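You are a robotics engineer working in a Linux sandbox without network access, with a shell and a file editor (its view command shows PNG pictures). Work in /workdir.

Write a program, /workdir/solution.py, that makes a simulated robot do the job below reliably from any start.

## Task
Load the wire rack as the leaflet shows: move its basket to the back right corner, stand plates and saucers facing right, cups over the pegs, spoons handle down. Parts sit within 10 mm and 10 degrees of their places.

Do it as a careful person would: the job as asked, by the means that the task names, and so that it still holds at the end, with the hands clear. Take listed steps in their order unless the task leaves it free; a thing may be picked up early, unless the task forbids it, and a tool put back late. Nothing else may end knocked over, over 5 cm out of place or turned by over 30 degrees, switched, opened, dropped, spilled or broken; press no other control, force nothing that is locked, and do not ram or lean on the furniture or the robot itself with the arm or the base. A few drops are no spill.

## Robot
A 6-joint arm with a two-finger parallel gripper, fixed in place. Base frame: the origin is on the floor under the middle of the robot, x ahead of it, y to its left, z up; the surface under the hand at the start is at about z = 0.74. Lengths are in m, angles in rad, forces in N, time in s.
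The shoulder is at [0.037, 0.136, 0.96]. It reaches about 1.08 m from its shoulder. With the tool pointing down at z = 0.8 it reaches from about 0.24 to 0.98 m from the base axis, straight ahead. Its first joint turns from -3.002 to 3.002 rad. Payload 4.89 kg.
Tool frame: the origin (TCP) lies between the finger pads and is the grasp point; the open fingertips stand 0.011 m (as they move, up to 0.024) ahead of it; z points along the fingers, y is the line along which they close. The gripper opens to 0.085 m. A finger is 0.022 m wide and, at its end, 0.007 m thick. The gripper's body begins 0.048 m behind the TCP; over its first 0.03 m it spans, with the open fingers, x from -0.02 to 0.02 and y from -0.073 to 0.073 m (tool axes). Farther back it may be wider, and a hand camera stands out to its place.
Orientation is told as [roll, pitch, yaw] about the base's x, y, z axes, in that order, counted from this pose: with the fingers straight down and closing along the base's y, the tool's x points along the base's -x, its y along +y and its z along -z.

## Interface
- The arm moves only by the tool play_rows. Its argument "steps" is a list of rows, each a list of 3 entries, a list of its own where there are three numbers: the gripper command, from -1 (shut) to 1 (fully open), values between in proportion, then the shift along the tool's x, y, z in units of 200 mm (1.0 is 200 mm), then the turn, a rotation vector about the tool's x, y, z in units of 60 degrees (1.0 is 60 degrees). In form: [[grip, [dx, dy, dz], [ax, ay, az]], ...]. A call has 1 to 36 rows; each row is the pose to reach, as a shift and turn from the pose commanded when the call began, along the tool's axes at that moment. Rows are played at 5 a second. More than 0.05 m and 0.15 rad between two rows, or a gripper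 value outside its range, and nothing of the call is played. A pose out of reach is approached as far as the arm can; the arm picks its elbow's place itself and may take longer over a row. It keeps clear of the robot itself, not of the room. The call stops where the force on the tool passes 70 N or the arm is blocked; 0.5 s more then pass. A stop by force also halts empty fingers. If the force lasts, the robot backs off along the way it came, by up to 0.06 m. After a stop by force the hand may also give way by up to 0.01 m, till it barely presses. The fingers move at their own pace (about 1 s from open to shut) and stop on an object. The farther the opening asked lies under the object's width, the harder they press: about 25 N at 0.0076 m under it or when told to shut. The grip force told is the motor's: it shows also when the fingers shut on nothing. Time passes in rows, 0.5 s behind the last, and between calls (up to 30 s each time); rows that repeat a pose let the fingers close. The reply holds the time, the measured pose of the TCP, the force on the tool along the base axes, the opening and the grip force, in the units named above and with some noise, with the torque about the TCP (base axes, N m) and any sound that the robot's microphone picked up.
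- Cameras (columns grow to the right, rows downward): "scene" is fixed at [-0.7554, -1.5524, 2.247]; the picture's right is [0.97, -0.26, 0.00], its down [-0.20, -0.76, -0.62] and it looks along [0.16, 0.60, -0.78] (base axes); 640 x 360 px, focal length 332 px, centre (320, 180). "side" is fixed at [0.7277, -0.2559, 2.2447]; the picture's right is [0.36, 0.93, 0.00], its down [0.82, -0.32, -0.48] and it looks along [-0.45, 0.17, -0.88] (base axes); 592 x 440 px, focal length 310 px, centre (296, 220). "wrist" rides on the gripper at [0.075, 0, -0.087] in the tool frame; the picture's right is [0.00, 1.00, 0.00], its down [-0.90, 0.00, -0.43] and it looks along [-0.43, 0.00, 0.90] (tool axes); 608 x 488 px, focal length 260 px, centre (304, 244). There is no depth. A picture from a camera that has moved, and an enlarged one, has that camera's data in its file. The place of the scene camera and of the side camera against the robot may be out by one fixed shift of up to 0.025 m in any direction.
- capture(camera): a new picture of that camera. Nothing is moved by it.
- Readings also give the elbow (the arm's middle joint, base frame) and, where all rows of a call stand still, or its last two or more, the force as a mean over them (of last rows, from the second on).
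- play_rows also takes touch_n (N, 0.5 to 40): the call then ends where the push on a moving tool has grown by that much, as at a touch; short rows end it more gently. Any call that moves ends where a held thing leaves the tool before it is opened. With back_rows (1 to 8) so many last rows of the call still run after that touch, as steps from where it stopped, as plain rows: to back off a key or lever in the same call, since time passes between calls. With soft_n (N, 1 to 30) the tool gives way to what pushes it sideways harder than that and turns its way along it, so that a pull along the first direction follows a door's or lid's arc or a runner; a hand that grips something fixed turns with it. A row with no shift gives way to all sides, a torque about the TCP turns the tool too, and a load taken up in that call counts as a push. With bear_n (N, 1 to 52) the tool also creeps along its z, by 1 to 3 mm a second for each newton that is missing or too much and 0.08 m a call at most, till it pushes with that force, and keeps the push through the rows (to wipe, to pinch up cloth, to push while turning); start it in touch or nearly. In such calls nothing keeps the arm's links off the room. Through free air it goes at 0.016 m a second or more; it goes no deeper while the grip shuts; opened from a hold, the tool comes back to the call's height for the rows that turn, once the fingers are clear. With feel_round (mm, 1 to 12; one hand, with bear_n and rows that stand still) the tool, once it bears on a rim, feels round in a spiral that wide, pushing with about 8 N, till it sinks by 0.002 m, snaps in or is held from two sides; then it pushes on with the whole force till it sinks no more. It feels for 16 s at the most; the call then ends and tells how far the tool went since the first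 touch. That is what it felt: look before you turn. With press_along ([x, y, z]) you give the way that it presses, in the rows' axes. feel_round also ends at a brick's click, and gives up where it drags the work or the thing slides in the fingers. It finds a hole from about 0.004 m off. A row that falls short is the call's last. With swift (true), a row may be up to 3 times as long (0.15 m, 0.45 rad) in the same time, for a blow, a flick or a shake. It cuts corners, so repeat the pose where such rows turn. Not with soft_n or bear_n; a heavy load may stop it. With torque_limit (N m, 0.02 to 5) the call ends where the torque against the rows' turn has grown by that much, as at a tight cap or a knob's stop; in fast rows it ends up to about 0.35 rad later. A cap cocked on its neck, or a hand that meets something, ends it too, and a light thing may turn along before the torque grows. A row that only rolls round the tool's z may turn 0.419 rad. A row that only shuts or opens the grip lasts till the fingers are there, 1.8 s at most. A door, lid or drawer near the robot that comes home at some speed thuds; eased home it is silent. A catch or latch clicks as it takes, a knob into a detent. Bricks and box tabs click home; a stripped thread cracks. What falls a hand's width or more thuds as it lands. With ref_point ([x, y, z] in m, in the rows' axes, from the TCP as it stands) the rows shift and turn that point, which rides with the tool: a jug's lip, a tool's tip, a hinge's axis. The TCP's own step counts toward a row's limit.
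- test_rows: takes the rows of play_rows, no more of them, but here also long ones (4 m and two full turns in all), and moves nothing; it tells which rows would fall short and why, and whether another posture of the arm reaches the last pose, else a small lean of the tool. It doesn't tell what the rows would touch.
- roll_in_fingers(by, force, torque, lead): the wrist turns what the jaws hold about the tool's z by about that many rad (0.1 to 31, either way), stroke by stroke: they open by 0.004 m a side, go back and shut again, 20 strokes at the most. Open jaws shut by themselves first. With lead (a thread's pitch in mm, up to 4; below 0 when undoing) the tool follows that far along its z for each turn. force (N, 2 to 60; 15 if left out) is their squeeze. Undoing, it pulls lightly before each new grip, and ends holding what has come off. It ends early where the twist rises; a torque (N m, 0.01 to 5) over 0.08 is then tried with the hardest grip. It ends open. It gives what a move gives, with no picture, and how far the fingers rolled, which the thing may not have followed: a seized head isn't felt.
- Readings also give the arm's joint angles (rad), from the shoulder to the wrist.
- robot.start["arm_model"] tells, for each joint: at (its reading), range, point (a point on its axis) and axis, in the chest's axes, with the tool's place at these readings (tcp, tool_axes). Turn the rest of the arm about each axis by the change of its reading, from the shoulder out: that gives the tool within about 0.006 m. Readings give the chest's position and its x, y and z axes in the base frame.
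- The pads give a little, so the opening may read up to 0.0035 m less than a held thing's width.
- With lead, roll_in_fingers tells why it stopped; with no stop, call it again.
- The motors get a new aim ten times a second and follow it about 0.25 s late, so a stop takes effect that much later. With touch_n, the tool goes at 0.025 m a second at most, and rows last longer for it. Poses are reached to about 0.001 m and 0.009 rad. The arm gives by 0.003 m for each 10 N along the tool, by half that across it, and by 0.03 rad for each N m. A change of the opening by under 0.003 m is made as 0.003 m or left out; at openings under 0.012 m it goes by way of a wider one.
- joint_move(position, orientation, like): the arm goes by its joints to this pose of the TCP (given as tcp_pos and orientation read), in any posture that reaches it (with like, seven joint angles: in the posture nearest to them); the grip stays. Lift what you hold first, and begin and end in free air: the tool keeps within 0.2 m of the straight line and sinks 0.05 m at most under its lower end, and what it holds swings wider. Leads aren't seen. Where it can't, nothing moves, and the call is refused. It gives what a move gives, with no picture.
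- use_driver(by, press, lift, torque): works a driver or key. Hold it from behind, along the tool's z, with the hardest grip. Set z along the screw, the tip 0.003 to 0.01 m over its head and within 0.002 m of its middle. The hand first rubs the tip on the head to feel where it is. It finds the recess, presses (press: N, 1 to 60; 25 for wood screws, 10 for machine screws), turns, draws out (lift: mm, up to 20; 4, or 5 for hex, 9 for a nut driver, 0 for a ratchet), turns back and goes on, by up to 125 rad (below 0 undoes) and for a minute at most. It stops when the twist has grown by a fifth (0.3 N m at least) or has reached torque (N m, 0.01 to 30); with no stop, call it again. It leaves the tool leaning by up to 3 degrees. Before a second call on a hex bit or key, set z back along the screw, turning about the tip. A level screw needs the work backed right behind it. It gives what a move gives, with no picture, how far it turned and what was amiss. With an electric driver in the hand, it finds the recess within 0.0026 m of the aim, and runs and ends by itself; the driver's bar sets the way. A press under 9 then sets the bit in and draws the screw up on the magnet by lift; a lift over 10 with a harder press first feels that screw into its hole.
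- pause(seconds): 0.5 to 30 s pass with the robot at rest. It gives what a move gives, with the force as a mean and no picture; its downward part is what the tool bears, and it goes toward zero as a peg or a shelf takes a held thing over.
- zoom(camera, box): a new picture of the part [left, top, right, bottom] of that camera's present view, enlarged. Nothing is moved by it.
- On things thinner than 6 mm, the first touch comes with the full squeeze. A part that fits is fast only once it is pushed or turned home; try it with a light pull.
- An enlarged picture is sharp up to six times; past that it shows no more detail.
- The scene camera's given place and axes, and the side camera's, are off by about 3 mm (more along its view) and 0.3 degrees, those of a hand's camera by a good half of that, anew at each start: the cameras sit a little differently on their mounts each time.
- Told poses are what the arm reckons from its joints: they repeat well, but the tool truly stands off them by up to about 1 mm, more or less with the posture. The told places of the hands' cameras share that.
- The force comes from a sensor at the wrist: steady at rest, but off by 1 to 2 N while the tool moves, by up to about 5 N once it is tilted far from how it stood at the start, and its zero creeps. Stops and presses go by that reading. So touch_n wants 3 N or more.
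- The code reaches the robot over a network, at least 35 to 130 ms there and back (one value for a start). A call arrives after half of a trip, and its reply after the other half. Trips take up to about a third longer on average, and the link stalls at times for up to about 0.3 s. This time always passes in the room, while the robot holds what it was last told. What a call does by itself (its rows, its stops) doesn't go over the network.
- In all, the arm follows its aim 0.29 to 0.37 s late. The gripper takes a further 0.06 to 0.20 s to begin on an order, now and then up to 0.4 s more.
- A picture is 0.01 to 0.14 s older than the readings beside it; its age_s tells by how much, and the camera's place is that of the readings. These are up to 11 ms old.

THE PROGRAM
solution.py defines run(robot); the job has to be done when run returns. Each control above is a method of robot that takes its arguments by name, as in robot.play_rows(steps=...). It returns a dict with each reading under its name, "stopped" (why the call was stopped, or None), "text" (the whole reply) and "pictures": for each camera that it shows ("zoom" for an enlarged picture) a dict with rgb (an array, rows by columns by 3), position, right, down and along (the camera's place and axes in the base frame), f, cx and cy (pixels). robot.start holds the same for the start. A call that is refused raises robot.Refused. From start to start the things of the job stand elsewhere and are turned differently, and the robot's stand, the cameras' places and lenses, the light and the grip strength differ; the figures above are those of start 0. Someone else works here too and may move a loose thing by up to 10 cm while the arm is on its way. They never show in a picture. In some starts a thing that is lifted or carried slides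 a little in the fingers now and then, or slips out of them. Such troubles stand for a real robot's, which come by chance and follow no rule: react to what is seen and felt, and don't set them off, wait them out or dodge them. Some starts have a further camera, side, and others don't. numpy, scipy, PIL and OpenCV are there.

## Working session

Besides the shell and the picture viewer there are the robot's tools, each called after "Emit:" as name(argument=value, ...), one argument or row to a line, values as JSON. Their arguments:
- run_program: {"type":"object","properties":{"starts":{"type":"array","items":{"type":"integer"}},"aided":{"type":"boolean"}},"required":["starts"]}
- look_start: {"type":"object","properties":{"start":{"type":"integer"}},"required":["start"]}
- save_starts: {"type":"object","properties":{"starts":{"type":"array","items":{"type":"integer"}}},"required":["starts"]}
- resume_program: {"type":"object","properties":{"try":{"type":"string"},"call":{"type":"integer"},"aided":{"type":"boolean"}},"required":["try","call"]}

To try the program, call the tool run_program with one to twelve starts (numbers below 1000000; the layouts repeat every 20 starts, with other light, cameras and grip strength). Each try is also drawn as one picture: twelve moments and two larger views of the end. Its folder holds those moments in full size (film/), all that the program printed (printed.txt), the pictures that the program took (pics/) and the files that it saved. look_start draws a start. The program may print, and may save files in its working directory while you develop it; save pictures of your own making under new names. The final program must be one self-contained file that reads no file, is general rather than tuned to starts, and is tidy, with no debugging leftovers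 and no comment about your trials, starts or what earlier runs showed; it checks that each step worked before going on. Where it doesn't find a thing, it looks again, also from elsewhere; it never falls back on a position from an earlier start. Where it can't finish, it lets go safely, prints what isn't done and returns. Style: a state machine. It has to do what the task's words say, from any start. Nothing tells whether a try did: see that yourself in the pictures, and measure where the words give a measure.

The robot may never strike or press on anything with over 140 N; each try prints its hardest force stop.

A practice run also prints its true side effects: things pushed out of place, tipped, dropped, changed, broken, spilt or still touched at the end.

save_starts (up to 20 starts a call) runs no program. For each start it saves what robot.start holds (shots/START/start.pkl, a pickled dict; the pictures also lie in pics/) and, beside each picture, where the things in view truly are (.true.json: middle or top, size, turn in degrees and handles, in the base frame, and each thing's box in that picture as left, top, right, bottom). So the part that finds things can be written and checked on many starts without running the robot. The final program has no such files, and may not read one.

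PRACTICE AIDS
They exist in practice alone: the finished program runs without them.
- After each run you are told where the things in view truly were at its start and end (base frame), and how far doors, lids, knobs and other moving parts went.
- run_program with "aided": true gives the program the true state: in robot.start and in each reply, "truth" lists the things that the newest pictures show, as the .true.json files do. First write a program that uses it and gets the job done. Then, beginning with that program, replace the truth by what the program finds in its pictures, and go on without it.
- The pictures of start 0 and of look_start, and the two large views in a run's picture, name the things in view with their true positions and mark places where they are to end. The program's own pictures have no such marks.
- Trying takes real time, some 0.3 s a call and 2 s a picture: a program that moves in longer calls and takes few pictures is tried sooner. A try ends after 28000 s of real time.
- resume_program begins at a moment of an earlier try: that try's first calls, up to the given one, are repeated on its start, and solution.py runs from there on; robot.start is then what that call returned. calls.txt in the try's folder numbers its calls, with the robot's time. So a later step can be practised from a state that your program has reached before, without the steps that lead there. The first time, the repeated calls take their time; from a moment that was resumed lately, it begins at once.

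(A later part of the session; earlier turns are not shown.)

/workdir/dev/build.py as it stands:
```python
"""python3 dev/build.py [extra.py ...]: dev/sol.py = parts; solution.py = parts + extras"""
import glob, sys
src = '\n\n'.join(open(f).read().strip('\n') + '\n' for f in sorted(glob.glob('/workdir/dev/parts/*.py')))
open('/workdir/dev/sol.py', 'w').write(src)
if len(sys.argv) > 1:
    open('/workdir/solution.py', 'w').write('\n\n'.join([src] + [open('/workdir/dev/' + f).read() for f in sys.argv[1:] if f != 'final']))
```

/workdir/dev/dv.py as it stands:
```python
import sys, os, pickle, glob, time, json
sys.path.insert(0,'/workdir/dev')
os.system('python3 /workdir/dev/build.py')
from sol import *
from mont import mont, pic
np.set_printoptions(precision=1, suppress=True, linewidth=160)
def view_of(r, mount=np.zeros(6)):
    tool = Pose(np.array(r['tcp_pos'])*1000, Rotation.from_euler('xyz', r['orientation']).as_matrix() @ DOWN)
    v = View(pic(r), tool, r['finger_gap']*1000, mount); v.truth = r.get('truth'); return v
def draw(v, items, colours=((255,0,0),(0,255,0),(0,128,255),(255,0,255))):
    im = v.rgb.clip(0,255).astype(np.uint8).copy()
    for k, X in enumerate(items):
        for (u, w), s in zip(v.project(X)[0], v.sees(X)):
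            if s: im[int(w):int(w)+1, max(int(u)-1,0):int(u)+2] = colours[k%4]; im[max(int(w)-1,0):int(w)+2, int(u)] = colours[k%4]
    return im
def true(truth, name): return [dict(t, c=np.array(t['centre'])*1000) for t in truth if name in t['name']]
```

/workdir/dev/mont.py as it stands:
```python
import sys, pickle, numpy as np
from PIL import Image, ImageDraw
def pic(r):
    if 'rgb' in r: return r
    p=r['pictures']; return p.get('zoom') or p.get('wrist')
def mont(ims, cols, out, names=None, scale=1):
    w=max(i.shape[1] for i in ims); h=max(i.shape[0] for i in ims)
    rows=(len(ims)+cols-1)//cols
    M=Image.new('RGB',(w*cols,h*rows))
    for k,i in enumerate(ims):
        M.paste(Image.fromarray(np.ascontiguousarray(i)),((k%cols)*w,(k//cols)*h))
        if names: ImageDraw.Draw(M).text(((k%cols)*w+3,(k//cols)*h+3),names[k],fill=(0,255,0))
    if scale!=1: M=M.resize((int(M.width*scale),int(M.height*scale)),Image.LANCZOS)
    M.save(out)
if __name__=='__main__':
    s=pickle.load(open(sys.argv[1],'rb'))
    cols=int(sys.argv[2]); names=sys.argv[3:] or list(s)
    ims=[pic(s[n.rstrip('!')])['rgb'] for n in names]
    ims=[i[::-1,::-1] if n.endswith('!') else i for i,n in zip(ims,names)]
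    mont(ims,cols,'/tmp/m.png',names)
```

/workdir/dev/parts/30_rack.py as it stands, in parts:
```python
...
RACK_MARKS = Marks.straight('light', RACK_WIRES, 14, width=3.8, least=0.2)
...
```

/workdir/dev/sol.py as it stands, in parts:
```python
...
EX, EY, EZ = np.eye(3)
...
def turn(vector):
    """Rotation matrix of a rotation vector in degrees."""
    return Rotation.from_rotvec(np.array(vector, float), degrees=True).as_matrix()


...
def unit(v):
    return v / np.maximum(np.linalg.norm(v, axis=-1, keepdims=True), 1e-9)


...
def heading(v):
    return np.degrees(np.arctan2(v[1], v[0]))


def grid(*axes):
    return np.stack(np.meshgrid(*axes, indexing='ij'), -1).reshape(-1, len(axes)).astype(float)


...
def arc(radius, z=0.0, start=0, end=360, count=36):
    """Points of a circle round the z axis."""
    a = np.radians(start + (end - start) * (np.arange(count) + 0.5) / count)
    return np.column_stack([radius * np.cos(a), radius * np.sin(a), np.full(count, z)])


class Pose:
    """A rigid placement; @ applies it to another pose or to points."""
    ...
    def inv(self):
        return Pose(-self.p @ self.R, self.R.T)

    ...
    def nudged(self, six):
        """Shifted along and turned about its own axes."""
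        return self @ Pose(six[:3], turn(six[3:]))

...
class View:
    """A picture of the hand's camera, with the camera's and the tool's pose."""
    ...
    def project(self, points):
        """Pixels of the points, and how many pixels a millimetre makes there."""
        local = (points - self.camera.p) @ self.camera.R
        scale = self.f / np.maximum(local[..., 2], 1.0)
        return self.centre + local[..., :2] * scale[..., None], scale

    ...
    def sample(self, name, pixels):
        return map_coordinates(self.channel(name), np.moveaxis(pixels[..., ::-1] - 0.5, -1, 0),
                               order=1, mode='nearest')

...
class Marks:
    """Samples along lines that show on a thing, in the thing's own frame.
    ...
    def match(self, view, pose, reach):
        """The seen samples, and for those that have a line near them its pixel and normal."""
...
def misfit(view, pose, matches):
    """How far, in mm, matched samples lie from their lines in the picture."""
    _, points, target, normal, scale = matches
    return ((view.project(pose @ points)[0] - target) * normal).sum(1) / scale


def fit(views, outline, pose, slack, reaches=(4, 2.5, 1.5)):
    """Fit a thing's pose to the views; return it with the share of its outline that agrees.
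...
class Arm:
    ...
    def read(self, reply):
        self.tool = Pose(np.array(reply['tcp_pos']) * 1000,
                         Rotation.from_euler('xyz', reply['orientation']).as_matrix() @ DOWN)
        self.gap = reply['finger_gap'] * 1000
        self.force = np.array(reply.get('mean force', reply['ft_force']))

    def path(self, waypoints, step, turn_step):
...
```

Emit:
run_program(
  starts=[0,2,6,8,10,15],
  aided=true,
)

```text
start 0: the program ran to its end; ended at 38 s after 26 calls; force stops 0; side effects: none; picture: runs/014_start0/film.png
truly, at the start (base frame, m): slotted basket middle [0.53, 0.242, 0.844], turned -90.0 degrees; tea plate middle [0.558, 0.446, 0.845], turned -90.0 degrees; tea plate middle [0.558, 0.584, 0.845], turned -90.0 degrees; tea plate middle [0.558, 0.481, 0.845], turned -90.0 degrees; small saucer middle [0.558, 0.409, 0.835], turned -90.0 degrees; small saucer middle [0.558, 0.547, 0.835], turned -90.0 degrees; small saucer middle [0.558, 0.512, 0.835], turned -90.0 degrees; demitasse cup middle [0.618, -0.08, 0.792], turned -90.0 degrees; coffee spoon middle [0.502, -0.052, 0.773], turned 0.0 degrees; demitasse cup middle [0.618, -0.18, 0.792], turned -90.0 degrees; coffee spoon middle [0.501, -0.105, 0.773], turned 0.0 degrees; demitasse cup middle [0.706, -0.08, 0.792], turned -90.0 degrees; coffee spoon middle [0.501, -0.158, 0.773], turned 0.0 degrees; demitasse cup middle [0.706, -0.18, 0.792], turned -90.0 degrees; coffee spoon middle [0.501, -0.211, 0.773], turned 0.0 degrees; small wire rack middle [0.585, 0.185, 0.814], turned -90.0 degrees
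truly, at the end (base frame, m): slotted basket middle [0.53, 0.242, 0.844], turned -90.0 degrees; tea plate middle [0.558, 0.446, 0.845], turned -90.0 degrees; tea plate middle [0.558, 0.584, 0.845], turned -90.0 degrees; tea plate middle [0.558, 0.481, 0.845], turned -90.0 degrees; small saucer middle [0.558, 0.409, 0.835], turned -90.0 degrees; small saucer middle [0.558, 0.547, 0.835], turned -90.0 degrees; small saucer middle [0.558, 0.512, 0.835], turned -90.0 degrees; demitasse cup middle [0.618, -0.08, 0.792], turned -90.0 degrees; coffee spoon middle [0.502, -0.052, 0.773], turned 0.0 degrees; demitasse cup middle [0.618, -0.18, 0.792], turned -90.0 degrees; coffee spoon middle [0.501, -0.105, 0.773], turned 0.0 degrees; demitasse cup middle [0.706, -0.08, 0.792], turned -90.0 degrees; coffee spoon middle [0.501, -0.158, 0.773], turned 0.0 degrees; demitasse cup middle [0.706, -0.18, 0.792], turned -90.0 degrees; coffee spoon middle [0.501, -0.211, 0.773], turned 0.0 degrees; small wire rack middle [0.585, 0.185, 0.814], turned -90.0 degrees
survey [587.4 182.2 761.2] 0.2884653597288931 0.6586466165413534 []
cal [587.5 184.5 761.3] -0.06850890025045797 [2.9 0.  0.2] [-0.9 -1.6  2.6] [np.float64(0.63), np.float64(0.51), np.float64(0.64), np.float64(0.59), np.float64(0.64)]

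start 2: the program ran to its end; ended at 39 s after 26 calls; force stops 0; side effects: none; picture: runs/014_start2/film.png
truly, at the start (base frame, m): slotted basket middle [0.63, 0.092, 0.844], turned -90.0 degrees; tea plate middle [0.658, 0.296, 0.845], turned -90.0 degrees; tea plate middle [0.658, 0.434, 0.845], turned -90.0 degrees; tea plate middle [0.658, 0.331, 0.845], turned -90.0 degrees; small saucer middle [0.658, 0.259, 0.835], turned -90.0 degrees; small saucer middle [0.658, 0.397, 0.835], turned -90.0 degrees; demitasse cup middle [0.718, -0.23, 0.792], turned -90.0 degrees; coffee spoon middle [0.602, -0.202, 0.773], turned 0.0 degrees; demitasse cup middle [0.718, -0.33, 0.792], turned -90.0 degrees; coffee spoon middle [0.602, -0.255, 0.773], turned 0.0 degrees; demitasse cup middle [0.806, -0.23, 0.792], turned -90.0 degrees; coffee spoon middle [0.602, -0.308, 0.773], turned 0.0 degrees; demitasse cup middle [0.806, -0.33, 0.792], turned -90.0 degrees; coffee spoon middle [0.602, -0.361, 0.773], turned 0.0 degrees
truly, at the end (base frame, m): slotted basket middle [0.63, 0.092, 0.844], turned -90.0 degrees; tea plate middle [0.658, 0.296, 0.845], turned -90.0 degrees; tea plate middle [0.658, 0.434, 0.845], turned -90.0 degrees; tea plate middle [0.658, 0.331, 0.845], turned -90.0 degrees; small saucer middle [0.658, 0.259, 0.835], turned -90.0 degrees; small saucer middle [0.658, 0.397, 0.835], turned -90.0 degrees; demitasse cup middle [0.718, -0.23, 0.792], turned -90.0 degrees; coffee spoon middle [0.602, -0.202, 0.773], turned 0.0 degrees; demitasse cup middle [0.718, -0.33, 0.792], turned -90.0 degrees; coffee spoon middle [0.602, -0.255, 0.773], turned 0.0 degrees; demitasse cup middle [0.806, -0.23, 0.792], turned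 -90.0 degrees; coffee spoon middle [0.602, -0.308, 0.773], turned 0.0 degrees; demitasse cup middle [0.806, -0.33, 0.792], turned -90.0 degrees; coffee spoon middle [0.602, -0.361, 0.773], turned 0.0 degrees; small wire rack middle [0.685, 0.035, 0.814], turned -90.0 degrees; rack kit board middle [0.688, 0.035, 0.796], turned -90.0 degrees
survey [688.   35.9 759. ] -0.09725959766915364 0.5789473684210527 []
cal [688.   34.7 761.8] -0.12448504366231232 [-2.4  0.4 -1.5] [-1.6  1.4  1.5] [np.float64(0.63), np.float64(0.46), np.float64(0.64), np.float64(0.6), np.float64(0.65)]

start 6: the program crashed; ended at 12 s after 5 calls; force stops 0; side effects: none; picture: runs/014_start6/film.png
truly, at the start (base frame, m): slotted basket middle [0.239, 0.44, 0.844], turned -45.0 degrees; tea plate middle [0.115, 0.604, 0.845], turned -45.0 degrees; tea plate middle [0.017, 0.701, 0.845], turned -45.0 degrees; tea plate middle [0.09, 0.628, 0.845], turned -45.0 degrees; small saucer middle [0.141, 0.577, 0.835], turned -45.0 degrees; small saucer middle [0.043, 0.675, 0.835], turned -45.0 degrees; small saucer middle [0.068, 0.651, 0.835], turned -45.0 degrees; demitasse cup middle [0.529, 0.274, 0.792], turned -45.0 degrees; coffee spoon middle [0.427, 0.212, 0.773], turned 45.0 degrees; demitasse cup middle [0.6, 0.204, 0.792], turned -45.0 degrees; coffee spoon middle [0.464, 0.174, 0.773], turned 45.0 degrees; demitasse cup middle [0.591, 0.337, 0.792], turned -45.0 degrees; coffee spoon middle [0.502, 0.137, 0.773], turned 45.0 degrees; demitasse cup middle [0.662, 0.266, 0.792], turned -45.0 degrees; coffee spoon middle [0.539, 0.099, 0.773], turned 45.0 degrees; small wire rack middle [0.318, 0.439, 0.814], turned -45.0 degrees
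truly, at the end (base frame, m): slotted basket middle [0.239, 0.44, 0.844], turned -45.0 degrees; tea plate middle [0.115, 0.604, 0.845], turned -45.0 degrees; tea plate middle [0.017, 0.701, 0.845], turned -45.0 degrees; tea plate middle [0.09, 0.628, 0.845], turned -45.0 degrees; small saucer middle [0.141, 0.577, 0.835], turned -45.0 degrees; small saucer middle [0.043, 0.675, 0.835], turned -45.0 degrees; demitasse cup middle [0.529, 0.274, 0.792], turned -45.0 degrees; coffee spoon middle [0.427, 0.212, 0.773], turned 45.0 degrees; demitasse cup middle [0.6, 0.204, 0.792], turned -45.0 degrees; coffee spoon middle [0.464, 0.174, 0.773], turned 45.0 degrees; demitasse cup middle [0.591, 0.337, 0.792], turned -45.0 degrees; coffee spoon middle [0.502, 0.137, 0.773], turned 45.0 degrees; demitasse cup middle [0.662, 0.266, 0.792], turned -45.0 degrees; coffee spoon middle [0.539, 0.099, 0.773], turned 45.0 degrees; small wire rack middle [0.318, 0.439, 0.814], turned -45.0 degrees; rack kit board middle [0.32, 0.441, 0.796], turned -45.0 degrees
survey [323.5 441.2 759.9] 44.87174564628604 0.6842105263157895 [0.318, 0.439, 0.814]
Traceback (most recent call last):
  File "solution.py", line 492, in run
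    V = [look('cal', *s) for s in [((0, 70, 330), (0, 0, 20), -90), ((-270, 0, 310), (0, 0, 20), 0), ((0, -70, 330), (0, 0, 20), 90),
         ~~~~^^^^^^^^^^^
  File "solution.py", line 490, in look
    a.move(a.aimed(rack @ eye, rack @ target, y0 + yaw)); a.tag = tag
    ~~~~~~^^^^^^^^^^^^^^^^^^^^^^^^^^^^^^^^^^^^^^^^^^^^^^
  File "solution.py", line 425, in move
    raise Trouble(why or 'a pose is out of reach')
<run_path>.Trouble: a pose is out of reach

start 8: the program ran to its end; ended at 42 s after 26 calls; force stops 0; side effects: none; picture: runs/014_start8/film.png
truly, at the start (base frame, m): slotted basket middle [0.53, 0.192, 0.844], turned -90.0 degrees; tea plate middle [0.558, 0.396, 0.845], turned -90.0 degrees; tea plate middle [0.558, 0.534, 0.845], turned -90.0 degrees; tea plate middle [0.558, 0.431, 0.845], turned -90.0 degrees; small saucer middle [0.558, 0.359, 0.835], turned -90.0 degrees; small saucer middle [0.558, 0.497, 0.835], turned -90.0 degrees; small saucer middle [0.558, 0.462, 0.835], turned -90.0 degrees; demitasse cup middle [0.618, -0.13, 0.792], turned -90.0 degrees; coffee spoon middle [0.502, -0.102, 0.773], turned 0.0 degrees; demitasse cup middle [0.618, -0.23, 0.792], turned -90.0 degrees; coffee spoon middle [0.502, -0.155, 0.773], turned 0.0 degrees; demitasse cup middle [0.706, -0.13, 0.792], turned -90.0 degrees; coffee spoon middle [0.502, -0.208, 0.773], turned 0.0 degrees; demitasse cup middle [0.706, -0.23, 0.792], turned -90.0 degrees; coffee spoon middle [0.502, -0.261, 0.773], turned 0.0 degrees; small wire rack middle [0.585, 0.135, 0.814], turned -90.0 degrees
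truly, at the end (base frame, m): slotted basket middle [0.53, 0.192, 0.844], turned -90.0 degrees; tea plate middle [0.558, 0.396, 0.845], turned -90.0 degrees; tea plate middle [0.558, 0.534, 0.845], turned -90.0 degrees; tea plate middle [0.558, 0.431, 0.845], turned -90.0 degrees; small saucer middle [0.558, 0.359, 0.835], turned -90.0 degrees; small saucer middle [0.558, 0.497, 0.835], turned -90.0 degrees; demitasse cup middle [0.618, -0.13, 0.792], turned -90.0 degrees; coffee spoon middle [0.502, -0.102, 0.773], turned 0.0 degrees; demitasse cup middle [0.618, -0.23, 0.792], turned -90.0 degrees; coffee spoon middle [0.502, -0.155, 0.773], turned 0.0 degrees; demitasse cup middle [0.706, -0.13, 0.792], turned -90.0 degrees; coffee spoon middle [0.502, -0.208, 0.773], turned 0.0 degrees; demitasse cup middle [0.706, -0.23, 0.792], turned -90.0 degrees; coffee spoon middle [0.502, -0.261, 0.773], turned 0.0 degrees; small wire rack middle [0.585, 0.135, 0.814], turned -90.0 degrees; rack kit board middle [0.588, 0.135, 0.796], turned -90.0 degrees
survey [588.2 138.2 757.4] 0.043706544949178895 0.5527638190954773 []
cal [587.7 136.  762. ] 0.15931799448651407 [-0.5 -0.4 -4. ] [-0.  -1.  -2.4] [np.float64(0.61), np.float64(0.47), np.float64(0.62), np.float64(0.56), np.float64(0.64)]

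start 10: the program ran to its end; ended at 70 s after 30 calls; force stops 0; side effects: none; picture: runs/014_start10/film.png
truly, at the start (base frame, m): slotted basket middle [0.53, 0.242, 0.844], turned -90.0 degrees; tea plate middle [0.558, 0.446, 0.845], turned -90.0 degrees; tea plate middle [0.558, 0.584, 0.845], turned -90.0 degrees; tea plate middle [0.558, 0.481, 0.845], turned -90.0 degrees; small saucer middle [0.558, 0.409, 0.835], turned -90.0 degrees; small saucer middle [0.558, 0.547, 0.835], turned -90.0 degrees; small saucer middle [0.558, 0.512, 0.835], turned -90.0 degrees; demitasse cup middle [0.618, -0.08, 0.792], turned -90.0 degrees; coffee spoon middle [0.502, -0.052, 0.773], turned 0.0 degrees; demitasse cup middle [0.618, -0.18, 0.792], turned -90.0 degrees; coffee spoon middle [0.501, -0.105, 0.773], turned 0.0 degrees; demitasse cup middle [0.706, -0.08, 0.792], turned -90.0 degrees; coffee spoon middle [0.501, -0.158, 0.773], turned 0.0 degrees; demitasse cup middle [0.706, -0.18, 0.792], turned -90.0 degrees; coffee spoon middle [0.501, -0.211, 0.773], turned 0.0 degrees
truly, at the end (base frame, m): slotted basket middle [0.53, 0.242, 0.844], turned -90.0 degrees; tea plate middle [0.558, 0.446, 0.845], turned -90.0 degrees; tea plate middle [0.558, 0.584, 0.845], turned -90.0 degrees; tea plate middle [0.558, 0.481, 0.845], turned -90.0 degrees; small saucer middle [0.558, 0.409, 0.835], turned -90.0 degrees; small saucer middle [0.558, 0.547, 0.835], turned -90.0 degrees; small saucer middle [0.558, 0.512, 0.835], turned -90.0 degrees; demitasse cup middle [0.618, -0.08, 0.792], turned -90.0 degrees; coffee spoon middle [0.502, -0.052, 0.773], turned 0.0 degrees; demitasse cup middle [0.618, -0.18, 0.792], turned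 -90.0 degrees; coffee spoon middle [0.501, -0.105, 0.773], turned 0.0 degrees; demitasse cup middle [0.706, -0.08, 0.792], turned -90.0 degrees; coffee spoon middle [0.501, -0.158, 0.773], turned 0.0 degrees; demitasse cup middle [0.706, -0.18, 0.792], turned -90.0 degrees; coffee spoon middle [0.501, -0.211, 0.773], turned 0.0 degrees; small wire rack middle [0.585, 0.185, 0.814], turned -90.0 degrees
survey [611.3 181.2 762.2] 179.92137148957772 0.47578947368421054 []
cal [607.8 183.8 763.2] 179.29235973060423 [ 3.6  0.4 -1. ] [-0.3 -3.4  5.8] [np.float64(0.53), np.float64(0.49), np.float64(0.53), np.float64(0.49), np.float64(0.53)]

start 15: the program ran to its end; ended at 42 s after 26 calls; force stops 0; side effects: none; picture: runs/014_start15/film.png
truly, at the start (base frame, m): slotted basket middle [0.68, 0.192, 0.844], turned -90.0 degrees; tea plate middle [0.708, 0.396, 0.845], turned -90.0 degrees; tea plate middle [0.708, 0.534, 0.845], turned -90.0 degrees; tea plate middle [0.708, 0.431, 0.845], turned -90.0 degrees; small saucer middle [0.708, 0.359, 0.835], turned -90.0 degrees; small saucer middle [0.708, 0.497, 0.835], turned -90.0 degrees; small saucer middle [0.708, 0.462, 0.835], turned -90.0 degrees; demitasse cup middle [0.768, -0.13, 0.792], turned -90.0 degrees; coffee spoon middle [0.652, -0.102, 0.773], turned 0.0 degrees; demitasse cup middle [0.768, -0.23, 0.792], turned -90.0 degrees; coffee spoon middle [0.651, -0.155, 0.773], turned 0.0 degrees; demitasse cup middle [0.856, -0.13, 0.792], turned -90.0 degrees; coffee spoon middle [0.651, -0.208, 0.773], turned 0.0 degrees; demitasse cup middle [0.856, -0.23, 0.792], turned -90.0 degrees; coffee spoon middle [0.651, -0.261, 0.773], turned 0.0 degrees
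truly, at the end (base frame, m): slotted basket middle [0.68, 0.192, 0.844], turned -90.0 degrees; tea plate middle [0.708, 0.396, 0.845], turned -90.0 degrees; tea plate middle [0.708, 0.534, 0.845], turned -90.0 degrees; tea plate middle [0.708, 0.431, 0.845], turned -90.0 degrees; small saucer middle [0.708, 0.359, 0.835], turned -90.0 degrees; small saucer middle [0.708, 0.497, 0.835], turned -90.0 degrees; demitasse cup middle [0.768, -0.13, 0.792], turned -90.0 degrees; coffee spoon middle [0.652, -0.102, 0.773], turned 0.0 degrees; demitasse cup middle [0.768, -0.23, 0.792], turned -90.0 degrees; coffee spoon middle [0.651, -0.155, 0.773], turned 0.0 degrees; demitasse cup middle [0.856, -0.13, 0.792], turned -90.0 degrees; coffee spoon middle [0.651, -0.208, 0.773], turned 0.0 degrees; demitasse cup middle [0.856, -0.23, 0.792], turned -90.0 degrees; coffee spoon middle [0.651, -0.261, 0.773], turned 0.0 degrees; small wire rack middle [0.735, 0.135, 0.814], turned -90.0 degrees; rack kit board middle [0.738, 0.135, 0.796], turned -90.0 degrees
survey [737.9 132.1 762.9] 0.045064683858986467 0.54421768707483 []
cal [737.4 133.9 761.8] 0.005945016901526435 [0.9 2.7 3.1] [ 2.3 -1.   0.2] [np.float64(0.62), np.float64(0.48), np.float64(0.62), np.float64(0.61), np.float64(0.67)]
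```

```bash
cd /workdir && cat >> dev/dv.py <<'E'
def load(run, start=None):
    d = glob.glob(f'/workdir/runs/{run:03d}_start{"*" if start is None else start}')[0]
    L = pickle.load(open(d + '/log.pkl', 'rb'))
    return L
def V(e, mount=None):
    p = dict(e['picture']); p['rgb'] = cv2.imdecode(p['rgb'], 1)
    v = View(p, Pose(*e['tool']), e['gap'], e['mount'] if mount is None else mount); v.truth = e['truth']; v.tag = e['tag']; v.raw = p['rgb']; return v
def views(L, tag): return [V(e) for e in L if e['tag'] == tag]
E
cat > /tmp/a.py <<'E'
exec(open('/workdir/dev/dv.py').read())
L=load(14,8); rack=Pose(*L[0]['rack']); m=L[0]['final_mount']
vs=[V(e,m) for e in L[1:]]
ims=[draw(v,[rack@RACK_MARKS.points]) if v.tag in('survey','cal') else v.raw for v in vs]
mont([ims[i] for i in (0,1,4,6,7,8,9,10,12)],3,'/tmp/m.png')
E
python3 /tmp/a.py
```

```text
(no output)
```

View /tmp/m.png

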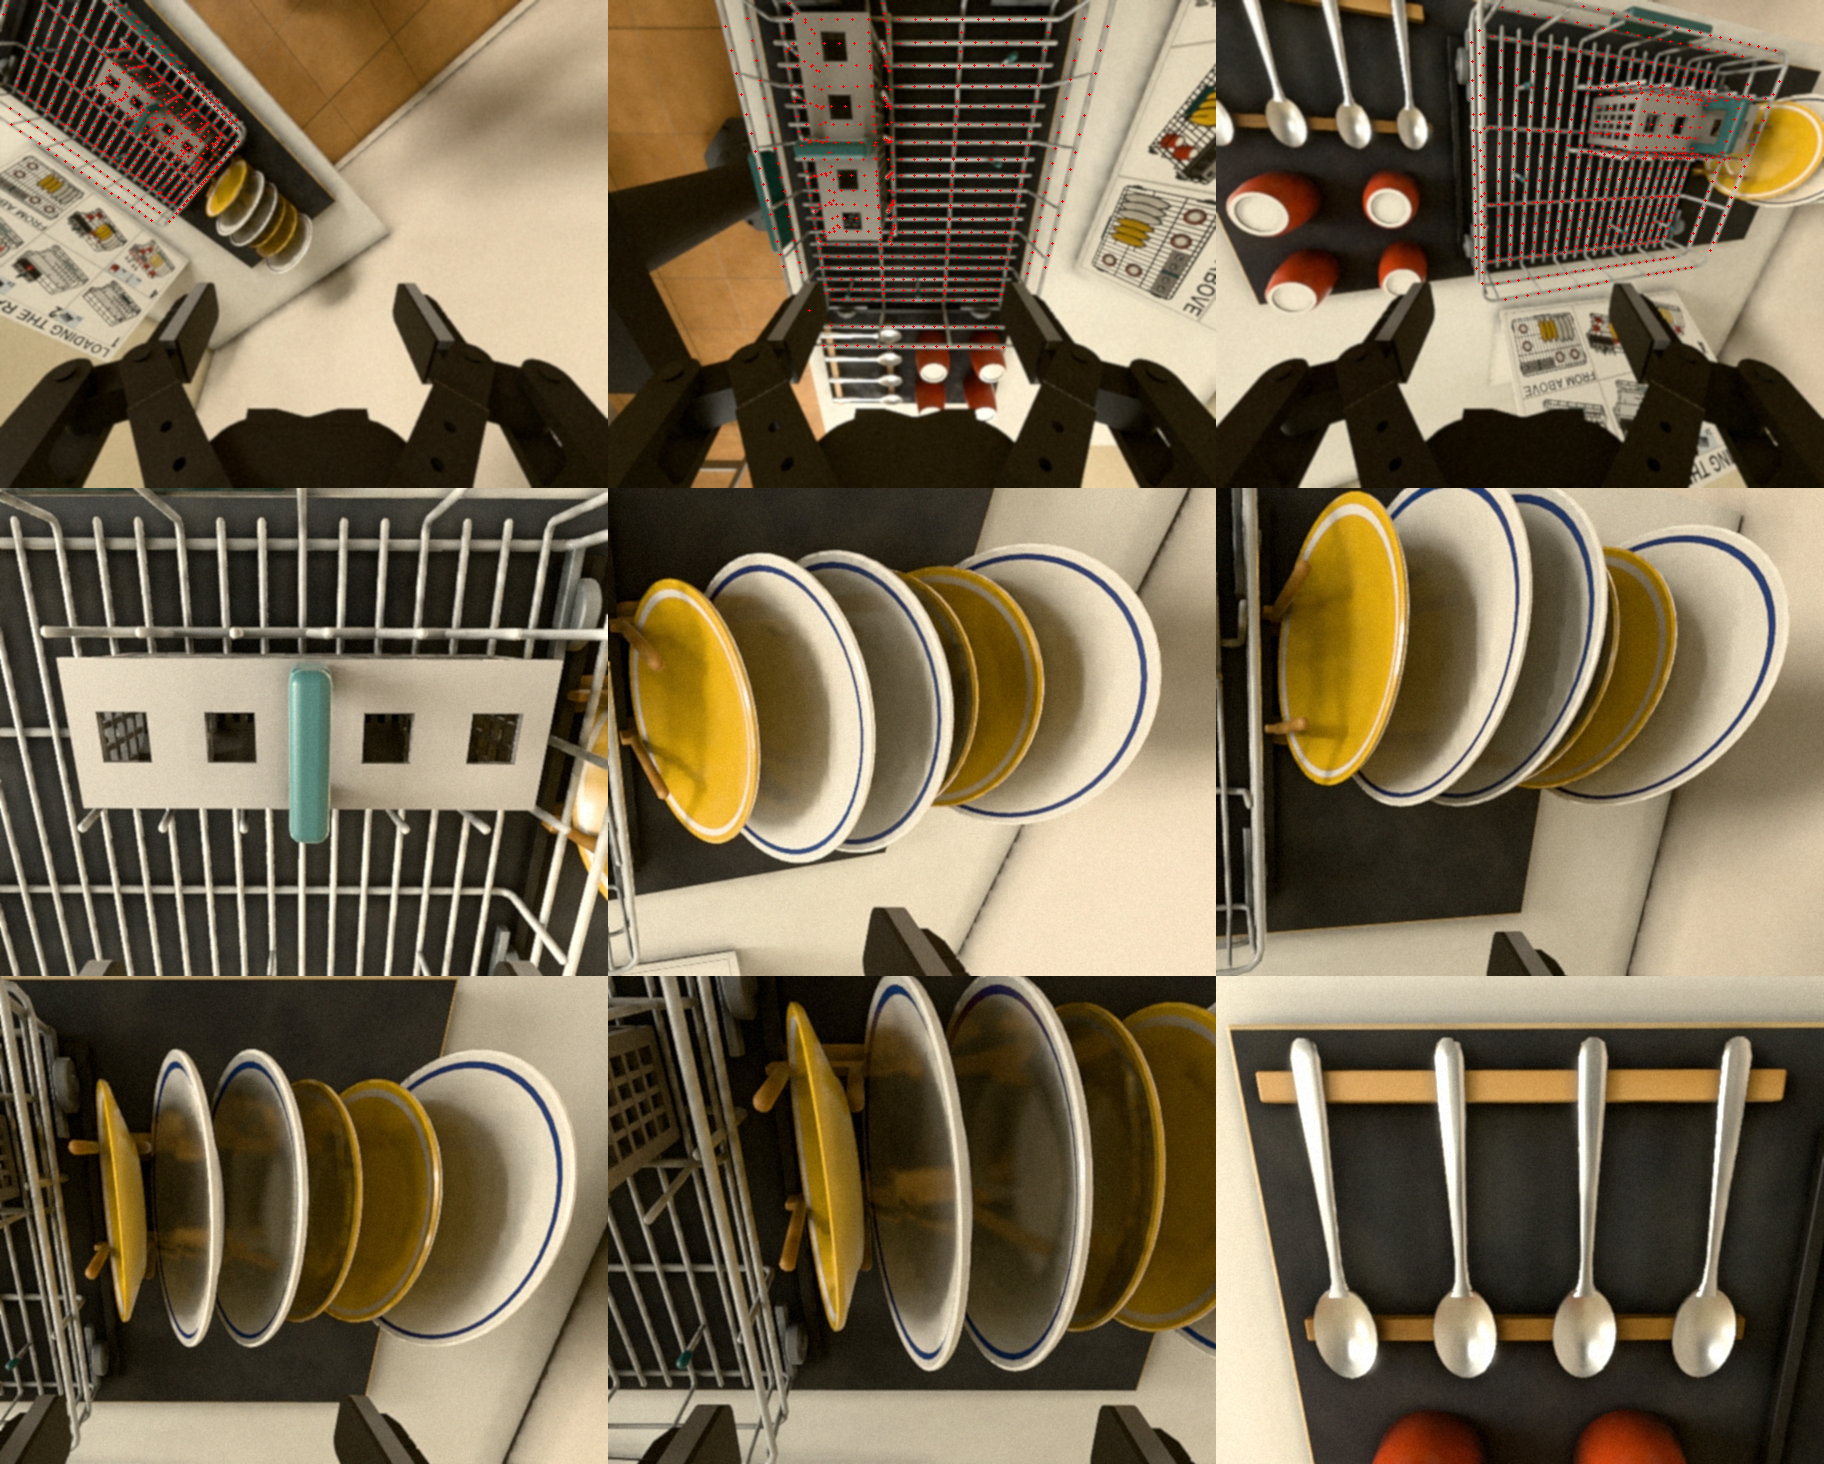

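```bash
cd /workdir && cat > /tmp/a.py <<'E'
exec(open('/workdir/dev/dv.py').read())
def outline(kind,P):
    rr,rz,er,ez=P; 
    def f(eye):
        ring=arc(rr,rz,count=60); al=np.cross(EZ,ring); out=unit(ring*[1,1,0])
        face=EZ*np.cos(.38)-out*np.sin(.38); ok=(unit(eye-ring)*face).sum(1)>0.2
        rim=arc(er,ez,count=60); ac=unit(np.cross(al,eye-rim)); mid=np.array([0,0,ez]); ac*=np.sign(((rim-mid)*ac).sum(1))[:,None]
        return [Marks('blue' if kind=='plate' else 'pale',ring[ok],al[ok],out[ok],width=1.8,least=.12), Marks('light' if kind=='plate' else 'yellow',rim+ac*1.7,al,ac,signed=False,least=.1)]
    return f
for st in (0,2,8,15):
  L=load(14,st); rack=Pose(*L[0]['rack']); m=L[0]['final_mount']
  vs=[V(e,m) for e in L if e['tag'] in('dish','dish1')]
  for kind,Y,z,P in (('plate',261,83,[69,5.5,73.3,5.8]),('plate',399,83,[69,5.5,73.3,5.8]),('saucer',224,73,[59,5.5,63.3,5.8])):
    pose=rack@Pose((-30,Y,z),turn(EX*(90-15.5)))
    P=np.array(P,float); p0=pose
    for it in range(6):
        pose,q=fit(vs,outline(kind,P),pose,(5,5,5,5,5,0),(3,2))
        F=[(v,k,mk.match(v,pose,2)) for v in vs for k,mk in enumerate(outline(kind,P)(pose.inv@v.camera.p))]
        def res(x):
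            out=[]
            for v,k,mm in F:
                pts=mm[1]+unit(mm[1]*[1,1,0])*x[[0,2][k]]+(EZ*x[1] if k==0 else 0)
                out.append(misfit(v,pose.nudged([*x[3:8],0]),(mm[0],pts,*mm[2:])))
            return np.concatenate(out)
        x=least_squares(res,np.zeros(8),loss='cauchy',f_scale=.4).x; P[:3]+=x[:3]; pose=pose.nudged([*x[3:8],0])
    l=rack.inv@pose
    print(st,kind,P,l.p,round(np.degrees(np.arcsin(l.z[2])),1),round(heading(l.z),1),round(q,2))
o=outline(kind,P)
E
python3 /tmp/a.py
```

```text
0 plate [69.4  5.9 73.6  5.8] [-30.1 261.2  82.6] 15.6 -90.0 0.74
0 plate [69.3  5.4 73.3  5.8] [-30.2 398.6  83.1] 15.2 -89.9 0.57
0 saucer [59.3  5.3 64.3  5.8] [-30.  223.1  72.1] 15.6 -90.1 0.83
2 plate [69.6  5.8 73.8  5.8] [-30.3 261.1  82.5] 15.8 -90.0 0.75
2 plate [69.6  6.3 73.4  5.8] [-30.5 400.4  82.7] 14.4 -89.7 0.56
2 saucer [59.3  5.3 64.4  5.8] [-30.4 223.1  72.5] 15.5 -90.1 0.84
8 plate [69.5  5.8 74.   5.8] [-29.3 260.9  82.5] 15.8 -90.0 0.75
8 plate [69.4  5.4 73.5  5.8] [-29.5 398.2  83. ] 16.0 -89.7 0.54
8 saucer [59.3  5.4 65.1  5.8] [-29.4 222.8  72.5] 15.7 -90.1 0.78
15 plate [69.5  5.8 73.8  5.8] [-29.8 261.4  82.5] 15.8 -90.1 0.74
15 plate [69.5  6.  73.4  5.8] [-29.9 399.7  82.6] 15.3 -89.8 0.53
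15 saucer [59.4  5.4 64.5  5.8] [-29.8 223.3  72.4] 15.6 -90.2 0.81
```

```bash
cd /workdir && cat > /tmp/b.py <<'E'
exec(open('/workdir/dev/dv.py').read())
L=load(14,8); rack=Pose(*L[0]['rack']); m=L[0]['final_mount']
v=[V(e,m) for e in L if e['tag']=='spoons'][0]
res=.2
xs=np.arange(-160,-14,res); ys=np.arange(-310,-270,res)
X=rack@grid(xs,ys,[14]); g=v.sample('light',v.project(X)[0]).reshape(len(xs),len(ys))
I=np.exp(g)
cols=[]
for s in range(-68,69,4):
    r=I[int((s-87+160)/res)]; th=(np.percentile(r,95)+r.min())/2; w=np.where(r>th)[0]
    cols.append((s,round(len(w)*res/2,1),round(ys[w].mean(),1)))
print([(a,float(b)) for a,b,c in cols]); print([float(c) for a,b,c in cols][1::4])
r=I[:,int(20/res)]; w=np.where(r>(np.median(r)+r.min())/2)[0]; print(xs[w[0]:w[0]+1],xs[w[-1]], [xs[w[i]] for i in np.where(np.diff(w)>1)[0]], [xs[w[i+1]] for i in np.where(np.diff(w)>1)[0]])
v=[V(e,m) for e in L if e['tag']=='basket'][0]
xs=np.arange(-100,-16,res); ys=np.arange(-40,150,res)
for z in (101,):
    I=np.exp(v.sample('light',v.project(rack@grid(xs,ys,[z]))[0]).reshape(len(xs),len(ys)))
    r=I[int(42/res)-20:int(42/res)+20].mean(0); print(ys[np.where(np.diff((r>.62).astype(int)))[0]])
    r=I[:,int((85+40)/res)-20:int((85+40)/res)+20].mean(1); print(xs[np.where(np.diff((r>.62).astype(int)))[0]])
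E
python3 /tmp/b.py; python3 - <<'E'
import sys; sys.path.insert(0,'/workdir/dev')
from tools import *
for r in (5,6,7):
    print(r, list(load(r)))
E
```

```text
[(-68, 7.7), (-64, 4.4), (-60, 5.3), (-56, 4.9), (-52, 3.5), (-48, 3.3), (-44, 5.2), (-40, 3.7), (-36, 3.4), (-32, 4.5), (-28, 4.3), (-24, 3.5), (-20, 3.8), (-16, 3.7), (-12, 3.5), (-8, 3.4), (-4, 3.3), (0, 3.1), (4, 3.0), (8, 2.9), (12, 2.8), (16, 2.8), (20, 3.1), (24, 3.5), (28, 4.9), (32, 10.1), (36, 12.1), (40, 13.1), (44, 12.9), (48, 11.7), (52, 11.7), (56, 10.9), (60, 8.9), (64, 7.1), (68, 12.2)]
[-289.5, -290.6, -289.6, -289.6, -289.6, -289.5, -289.4, -288.6, -289.0]
[-160.] -20.400000000007935 [np.float64(-156.00000000000023)] [np.float64(-153.40000000000038)]
[-34.8 -32.2 -28.2 -17.2   0.   21.   38.2  54.6  64.6  76.6  93.6 114.8 131.  142.8]
[-93.4 -90.6 -84.4 -66.6 -49.  -31.6]
5 ['L', 'L0', 'L1', 'L2', 'L3', 'B', 'B0', 'C', 'C0', 'P', 'P0', 'Q', 'Q0', 'Q1', 'S', 'S0', 'S1', 'T', 'T0', 'T1', 'U', 'U0']
6 ['L', 'L0', 'L1', 'L2', 'M', 'M0', 'M1']
7 ['pre', 'grip', 'up', 'up0', 'upw', 'A', 'A0', 'A1', 'A2', 'A3', 'A4', 'F', 'F0', 'F1', 'F2', 'R', 'R0', 'R1', 'G', 'G0', 'H', 'H0', 'H1']
```

```bash
cd /workdir && for s in 13 14; do echo == $s; grep -E "s[0-3][b-k]|spoon (grip|in)|regrip|^set" runs/013_start$s/log.txt | sed -E 's/ t [0-9.]+ p \[[^]]*\]//; s/spoon \[/[/' | tr -s ' ' | cut -c1-70 | paste -sd'|' | cut -c1-2600; done; grep -E "d[2]|dish (down|lean)" runs/013_start11/log.txt | sed -E 's/ t [0-9.]+ p \[[^]]*\]//' | tr -s ' ' | cut -c1-80 | head -24
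```

```text
== 13
spoon grip F [-1.33, 1.34, 0.14] gap 0.0068 35.2 | s0b [ -86. -397. 773.] yaw 1.0 tilt 0| s0c [106. -19. 997.] yaw 113.0 tilt 90| s0d [106. -19. 942.] yaw 85.0 tilt 90|spoon in F [0.3, 0.4, 0.5] gap 0.0068 35.2 | s0e [105. -19. 869.] yaw 28.0 tilt 90| s0f [109. -16. 849.] yaw 58.0 tilt 74| s0g [109. -16. 849.] yaw 58.0 tilt 74| s0h [109. -16. 849.] yaw 58.0 tilt 74|regrip F [-1.22, 0.3, 1.09] gap 0.0068 35.0 | s0i [102. -15. 851.] yaw 86.0 tilt 83|set F [-1.2, 0.5, -0.6] gap 0.0068 35.3 touch| s0j [106. -24. 860.] yaw -89.0 tilt 86| s0k [104. -24. 851.] yaw -91.0 tilt 85|spoon grip F [-1.37, 1.43, -0.43] gap 0.0065 34.7 | s1b [ -86. -343. 773.] yaw 0.0 tilt 0| s1c [105. -56. 994.] yaw 87.0 tilt 90| s1d [107. -58. 940.] yaw 84.0 tilt 90|spoon in F [0.5, -0.7, -0.1] gap 0.0065 35.5 | s1e [106. -57. 869.] yaw 35.0 tilt 89| s1f [111. -62. 851.] yaw 17.0 tilt 81| s1g [111. -58. 851.] yaw 35.0 tilt 79| s1h [109. -60. 851.] yaw 37.0 tilt 78|regrip F [-0.75, -0.01, 0.4] gap 0.0072 35.3 | s1i [104. -60. 852.] yaw 91.0 tilt 90|set F [-0.6, 0.7, 1.2] gap 0.0072 35.5 touch| s1j [105. -54. 852.] yaw -89.0 tilt 90| s1k [104. -56. 852.] yaw -91.0 tilt 90|spoon grip F [-1.28, 1.19, -0.42] gap 0.0068 35.0 | s2b [ -86. -290. 773.] yaw 1.0 tilt 0| s2c [ 105. -113. 996.] yaw 63.0 tilt 90| s2d [ 106. -113. 942.] yaw 121.0 tilt 90|spoon in F [1.2, -0.4, 0.1] gap 0.0068 35.2 | s2e [ 105. -113. 869.] yaw 52.0 tilt 90| s2f [ 112. -113. 850.] yaw 46.0 tilt 80| s2g [ 112. -113. 850.] yaw 46.0 tilt 80| s2h [ 112. -113. 850.] yaw 44.0 tilt 79|regrip F [-0.96, -0.29, 0.68] gap 0.0072 35.7 | s2i [ 104. -113. 851.] yaw 87.0 tilt 89|set F [-0.3, -0.7, 0.9] gap 0.0072 35.6 touch| s2j [ 105. -114. 852.] yaw -91.0 tilt 90| s2k [ 105. -115. 851.] yaw -89.0 tilt 90|spoon grip F [-1.75, 2.14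, 1.03] gap 0.0068 34.6 | s3b [ -86. -237. 774.] yaw 1.0 tilt 3| s3c [ 107. -152. 997.] yaw 78.0 tilt 90| s3d [ 108. -153. 941.] yaw 85.0 tilt 90|spoon in F [0.2, -0.4, -0.1] gap 0.0068 35.2 | s3e [ 107. -151. 870.] yaw 74.0 tilt 90| s3f [ 112. -155. 850.] yaw -37.0 tilt 79| s3g [ 112. -155. 850.] yaw -37.0 tilt 79| s3h [ 112. -155. 850.] yaw -37.0 tilt 79|regrip F [-0.67, -0.06, 0.75] gap 0.0072 35.6 | s3i [ 105. -154. 852.] yaw -88.0 tilt 89|set F [0.0, 0.1, 0.4] gap 0.0072 35.4 touch| s3j [ 106. -148. 852.] yaw 93.0 tilt 89| s3k [ 105. -147. 852.] yaw 92.0 tilt 89
== 14
spoon grip F [-0.07, -0.78, 1.26] gap 0.0068 21.3 | s0b [ -87. -396. 773.] yaw 0.0 tilt 0| s0c [105. -18. 996.] yaw 65.0 tilt 90| s0d [106. -18. 941.] yaw 63.0 tilt 89|spoon in F [-1.2, 1.1, 0.4] gap 0.0068 21.9 | s0e [106. -18. 870.] yaw 26.0 tilt 90| s0f [111. -17. 849.] yaw 52.0 tilt 79| s0g [111. -17. 849.] yaw 52.0 tilt 79| s0h [111. -17. 849.] yaw 52.0 tilt 79|regrip F [-0.57, -0.35, 0.94] gap 0.0072 21.9 | s0i [103. -16. 851.] yaw 86.0 tilt 89|set F [-0.9, -0.1, 0.3] gap 0.0072 21.2 touch| s0j [105. -22. 862.] yaw -91.0 tilt 89| s0k [104. -20. 851.] yaw -95.0 tilt 89|spoon grip F [-0.66, -0.98, 1.38] gap 0.0068 21.0 | s1b [ -86. -343. 773.] yaw 0.0 tilt 0| s1c [106. -58. 998.] yaw -149.0 tilt 90| s1d [106. -57. 941.] yaw -148.0 tilt 90|spoon in F [-2.0, 1.1, 0.0] gap 0.0068 21.4 | s1e [106. -57. 869.] yaw -128.0 tilt 90| s1f [112. -52. 851.] yaw 23.0 tilt 79| s1g [112. -52. 851.] yaw 23.0 tilt 79| s1h [110. -57. 851.] yaw 21.0 tilt 79|regrip F [-0.16, -0.26, 1.39] gap 0.0094 21.9 | s1i [103. -57. 852.] yaw 61.0 tilt 87|set F [0.5, -0.6, 1.3] gap 0.0072 21.9 touch| s1j [105. -57. 852.] yaw -92.0 tilt 90| s1k [105. -61. 852.] yaw -90.0 tilt 90|spoon grip F [0.37, -0.69, 1.78] gap 0.0068 21.6 | s2b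 [ -86. -290. 773.] yaw 0.0 tilt 1| s2c [ 106. -114. 996.] yaw -156.0 tilt 90| s2d [ 105. -113. 940.] yaw -168.0 tilt 90|spoon in F [-1.9, 1.4, 1.4] gap 0.0068 21.3 touch| s2e [105. -61. 852.] yaw -90.0 tilt 90| s2f [105. -61. 852.] yaw -90.0 tilt 90| s2g [ 97. -118. 852.] yaw -53.0 tilt 97| s2h [ 98. -119. 852.] yaw -47.0 tilt 97|regrip F [0.31, -0.06, 0.79] gap 0.0 18.2 | s2i [ 99. -117. 850.] yaw -68.0 tilt 106|set F [0.0, 0.1, 0.7] gap 0.0 17.6 | s2j [ 99. -117. 850.] yaw -68.0 tilt 106| s2k [ 99. -117. 850.] yaw -68.0 tilt 106|spoon grip F [0.21, -0.76, 2.78] gap 0.0068 21.2 | s3b [ -86. -237. 774.] yaw 0.0 tilt 4| s3c [ 106. -151. 997.] yaw 85.0 tilt 90| s3d [ 107. -152. 941.] yaw 82.0 tilt 90|spoon in F [-2.8, 2.2, 1.5] gap 0.0068 21.1 touch| s3e [ 99. -117. 850.] yaw -69.0 tilt 106| s3f [ 99. -117. 850.] yaw -69.0 tilt 106| s3g [ 99. -117. 850.] yaw -69.0 tilt 106| s3h [ 99. -117. 850.] yaw -69.0 tilt 106|regrip F [-0.34, 0.21, 0.84] gap 0.0 17.5 | s3i [ 99. -117. 850.] yaw -69.0 tilt 106|set F [-0.6, 0.8, 1.0] gap 0.0 18.4 | s3j [ 99. -117. 850.] yaw -69.0 tilt 106| s3k [ 99. -117. 850.] yaw -69.0 tilt 106
dish down F [1.8, 0.8, 0.0] gap 0.004 31.4 touch
dish lean F [0.8, -1.5, -2.0] gap 0.004 32.2 
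dish down F [0.6, 1.2, 0.6] gap 0.004 31.9 touch
dish lean F [0.8, -0.5, -1.6] gap 0.004 31.7 
 d2a plate [-30. 399. 845.] yaw -90.0 tilt 74
 d2b plate [-30. 399. 845.] yaw -90.0 tilt 75
 d2c plate [-58. 115. 860.] yaw -87.0 tilt 78
dish down F [2.1, 8.0, 1.7] gap 0.0144 35.3 touch
 d2d plate [-58. 93. 862.] yaw 89.0 tilt 102
dish lean F [0.7, 6.2, 0.8] gap 0.0136 34.6 
 d2e plate [-58. 93. 862.] yaw 89.0 tilt 102
dish down F [1.4, 1.4, 1.1] gap 0.004 31.4 touch
dish lean F [0.9, -5.3, 1.5] gap 0.0044 31.6 
```

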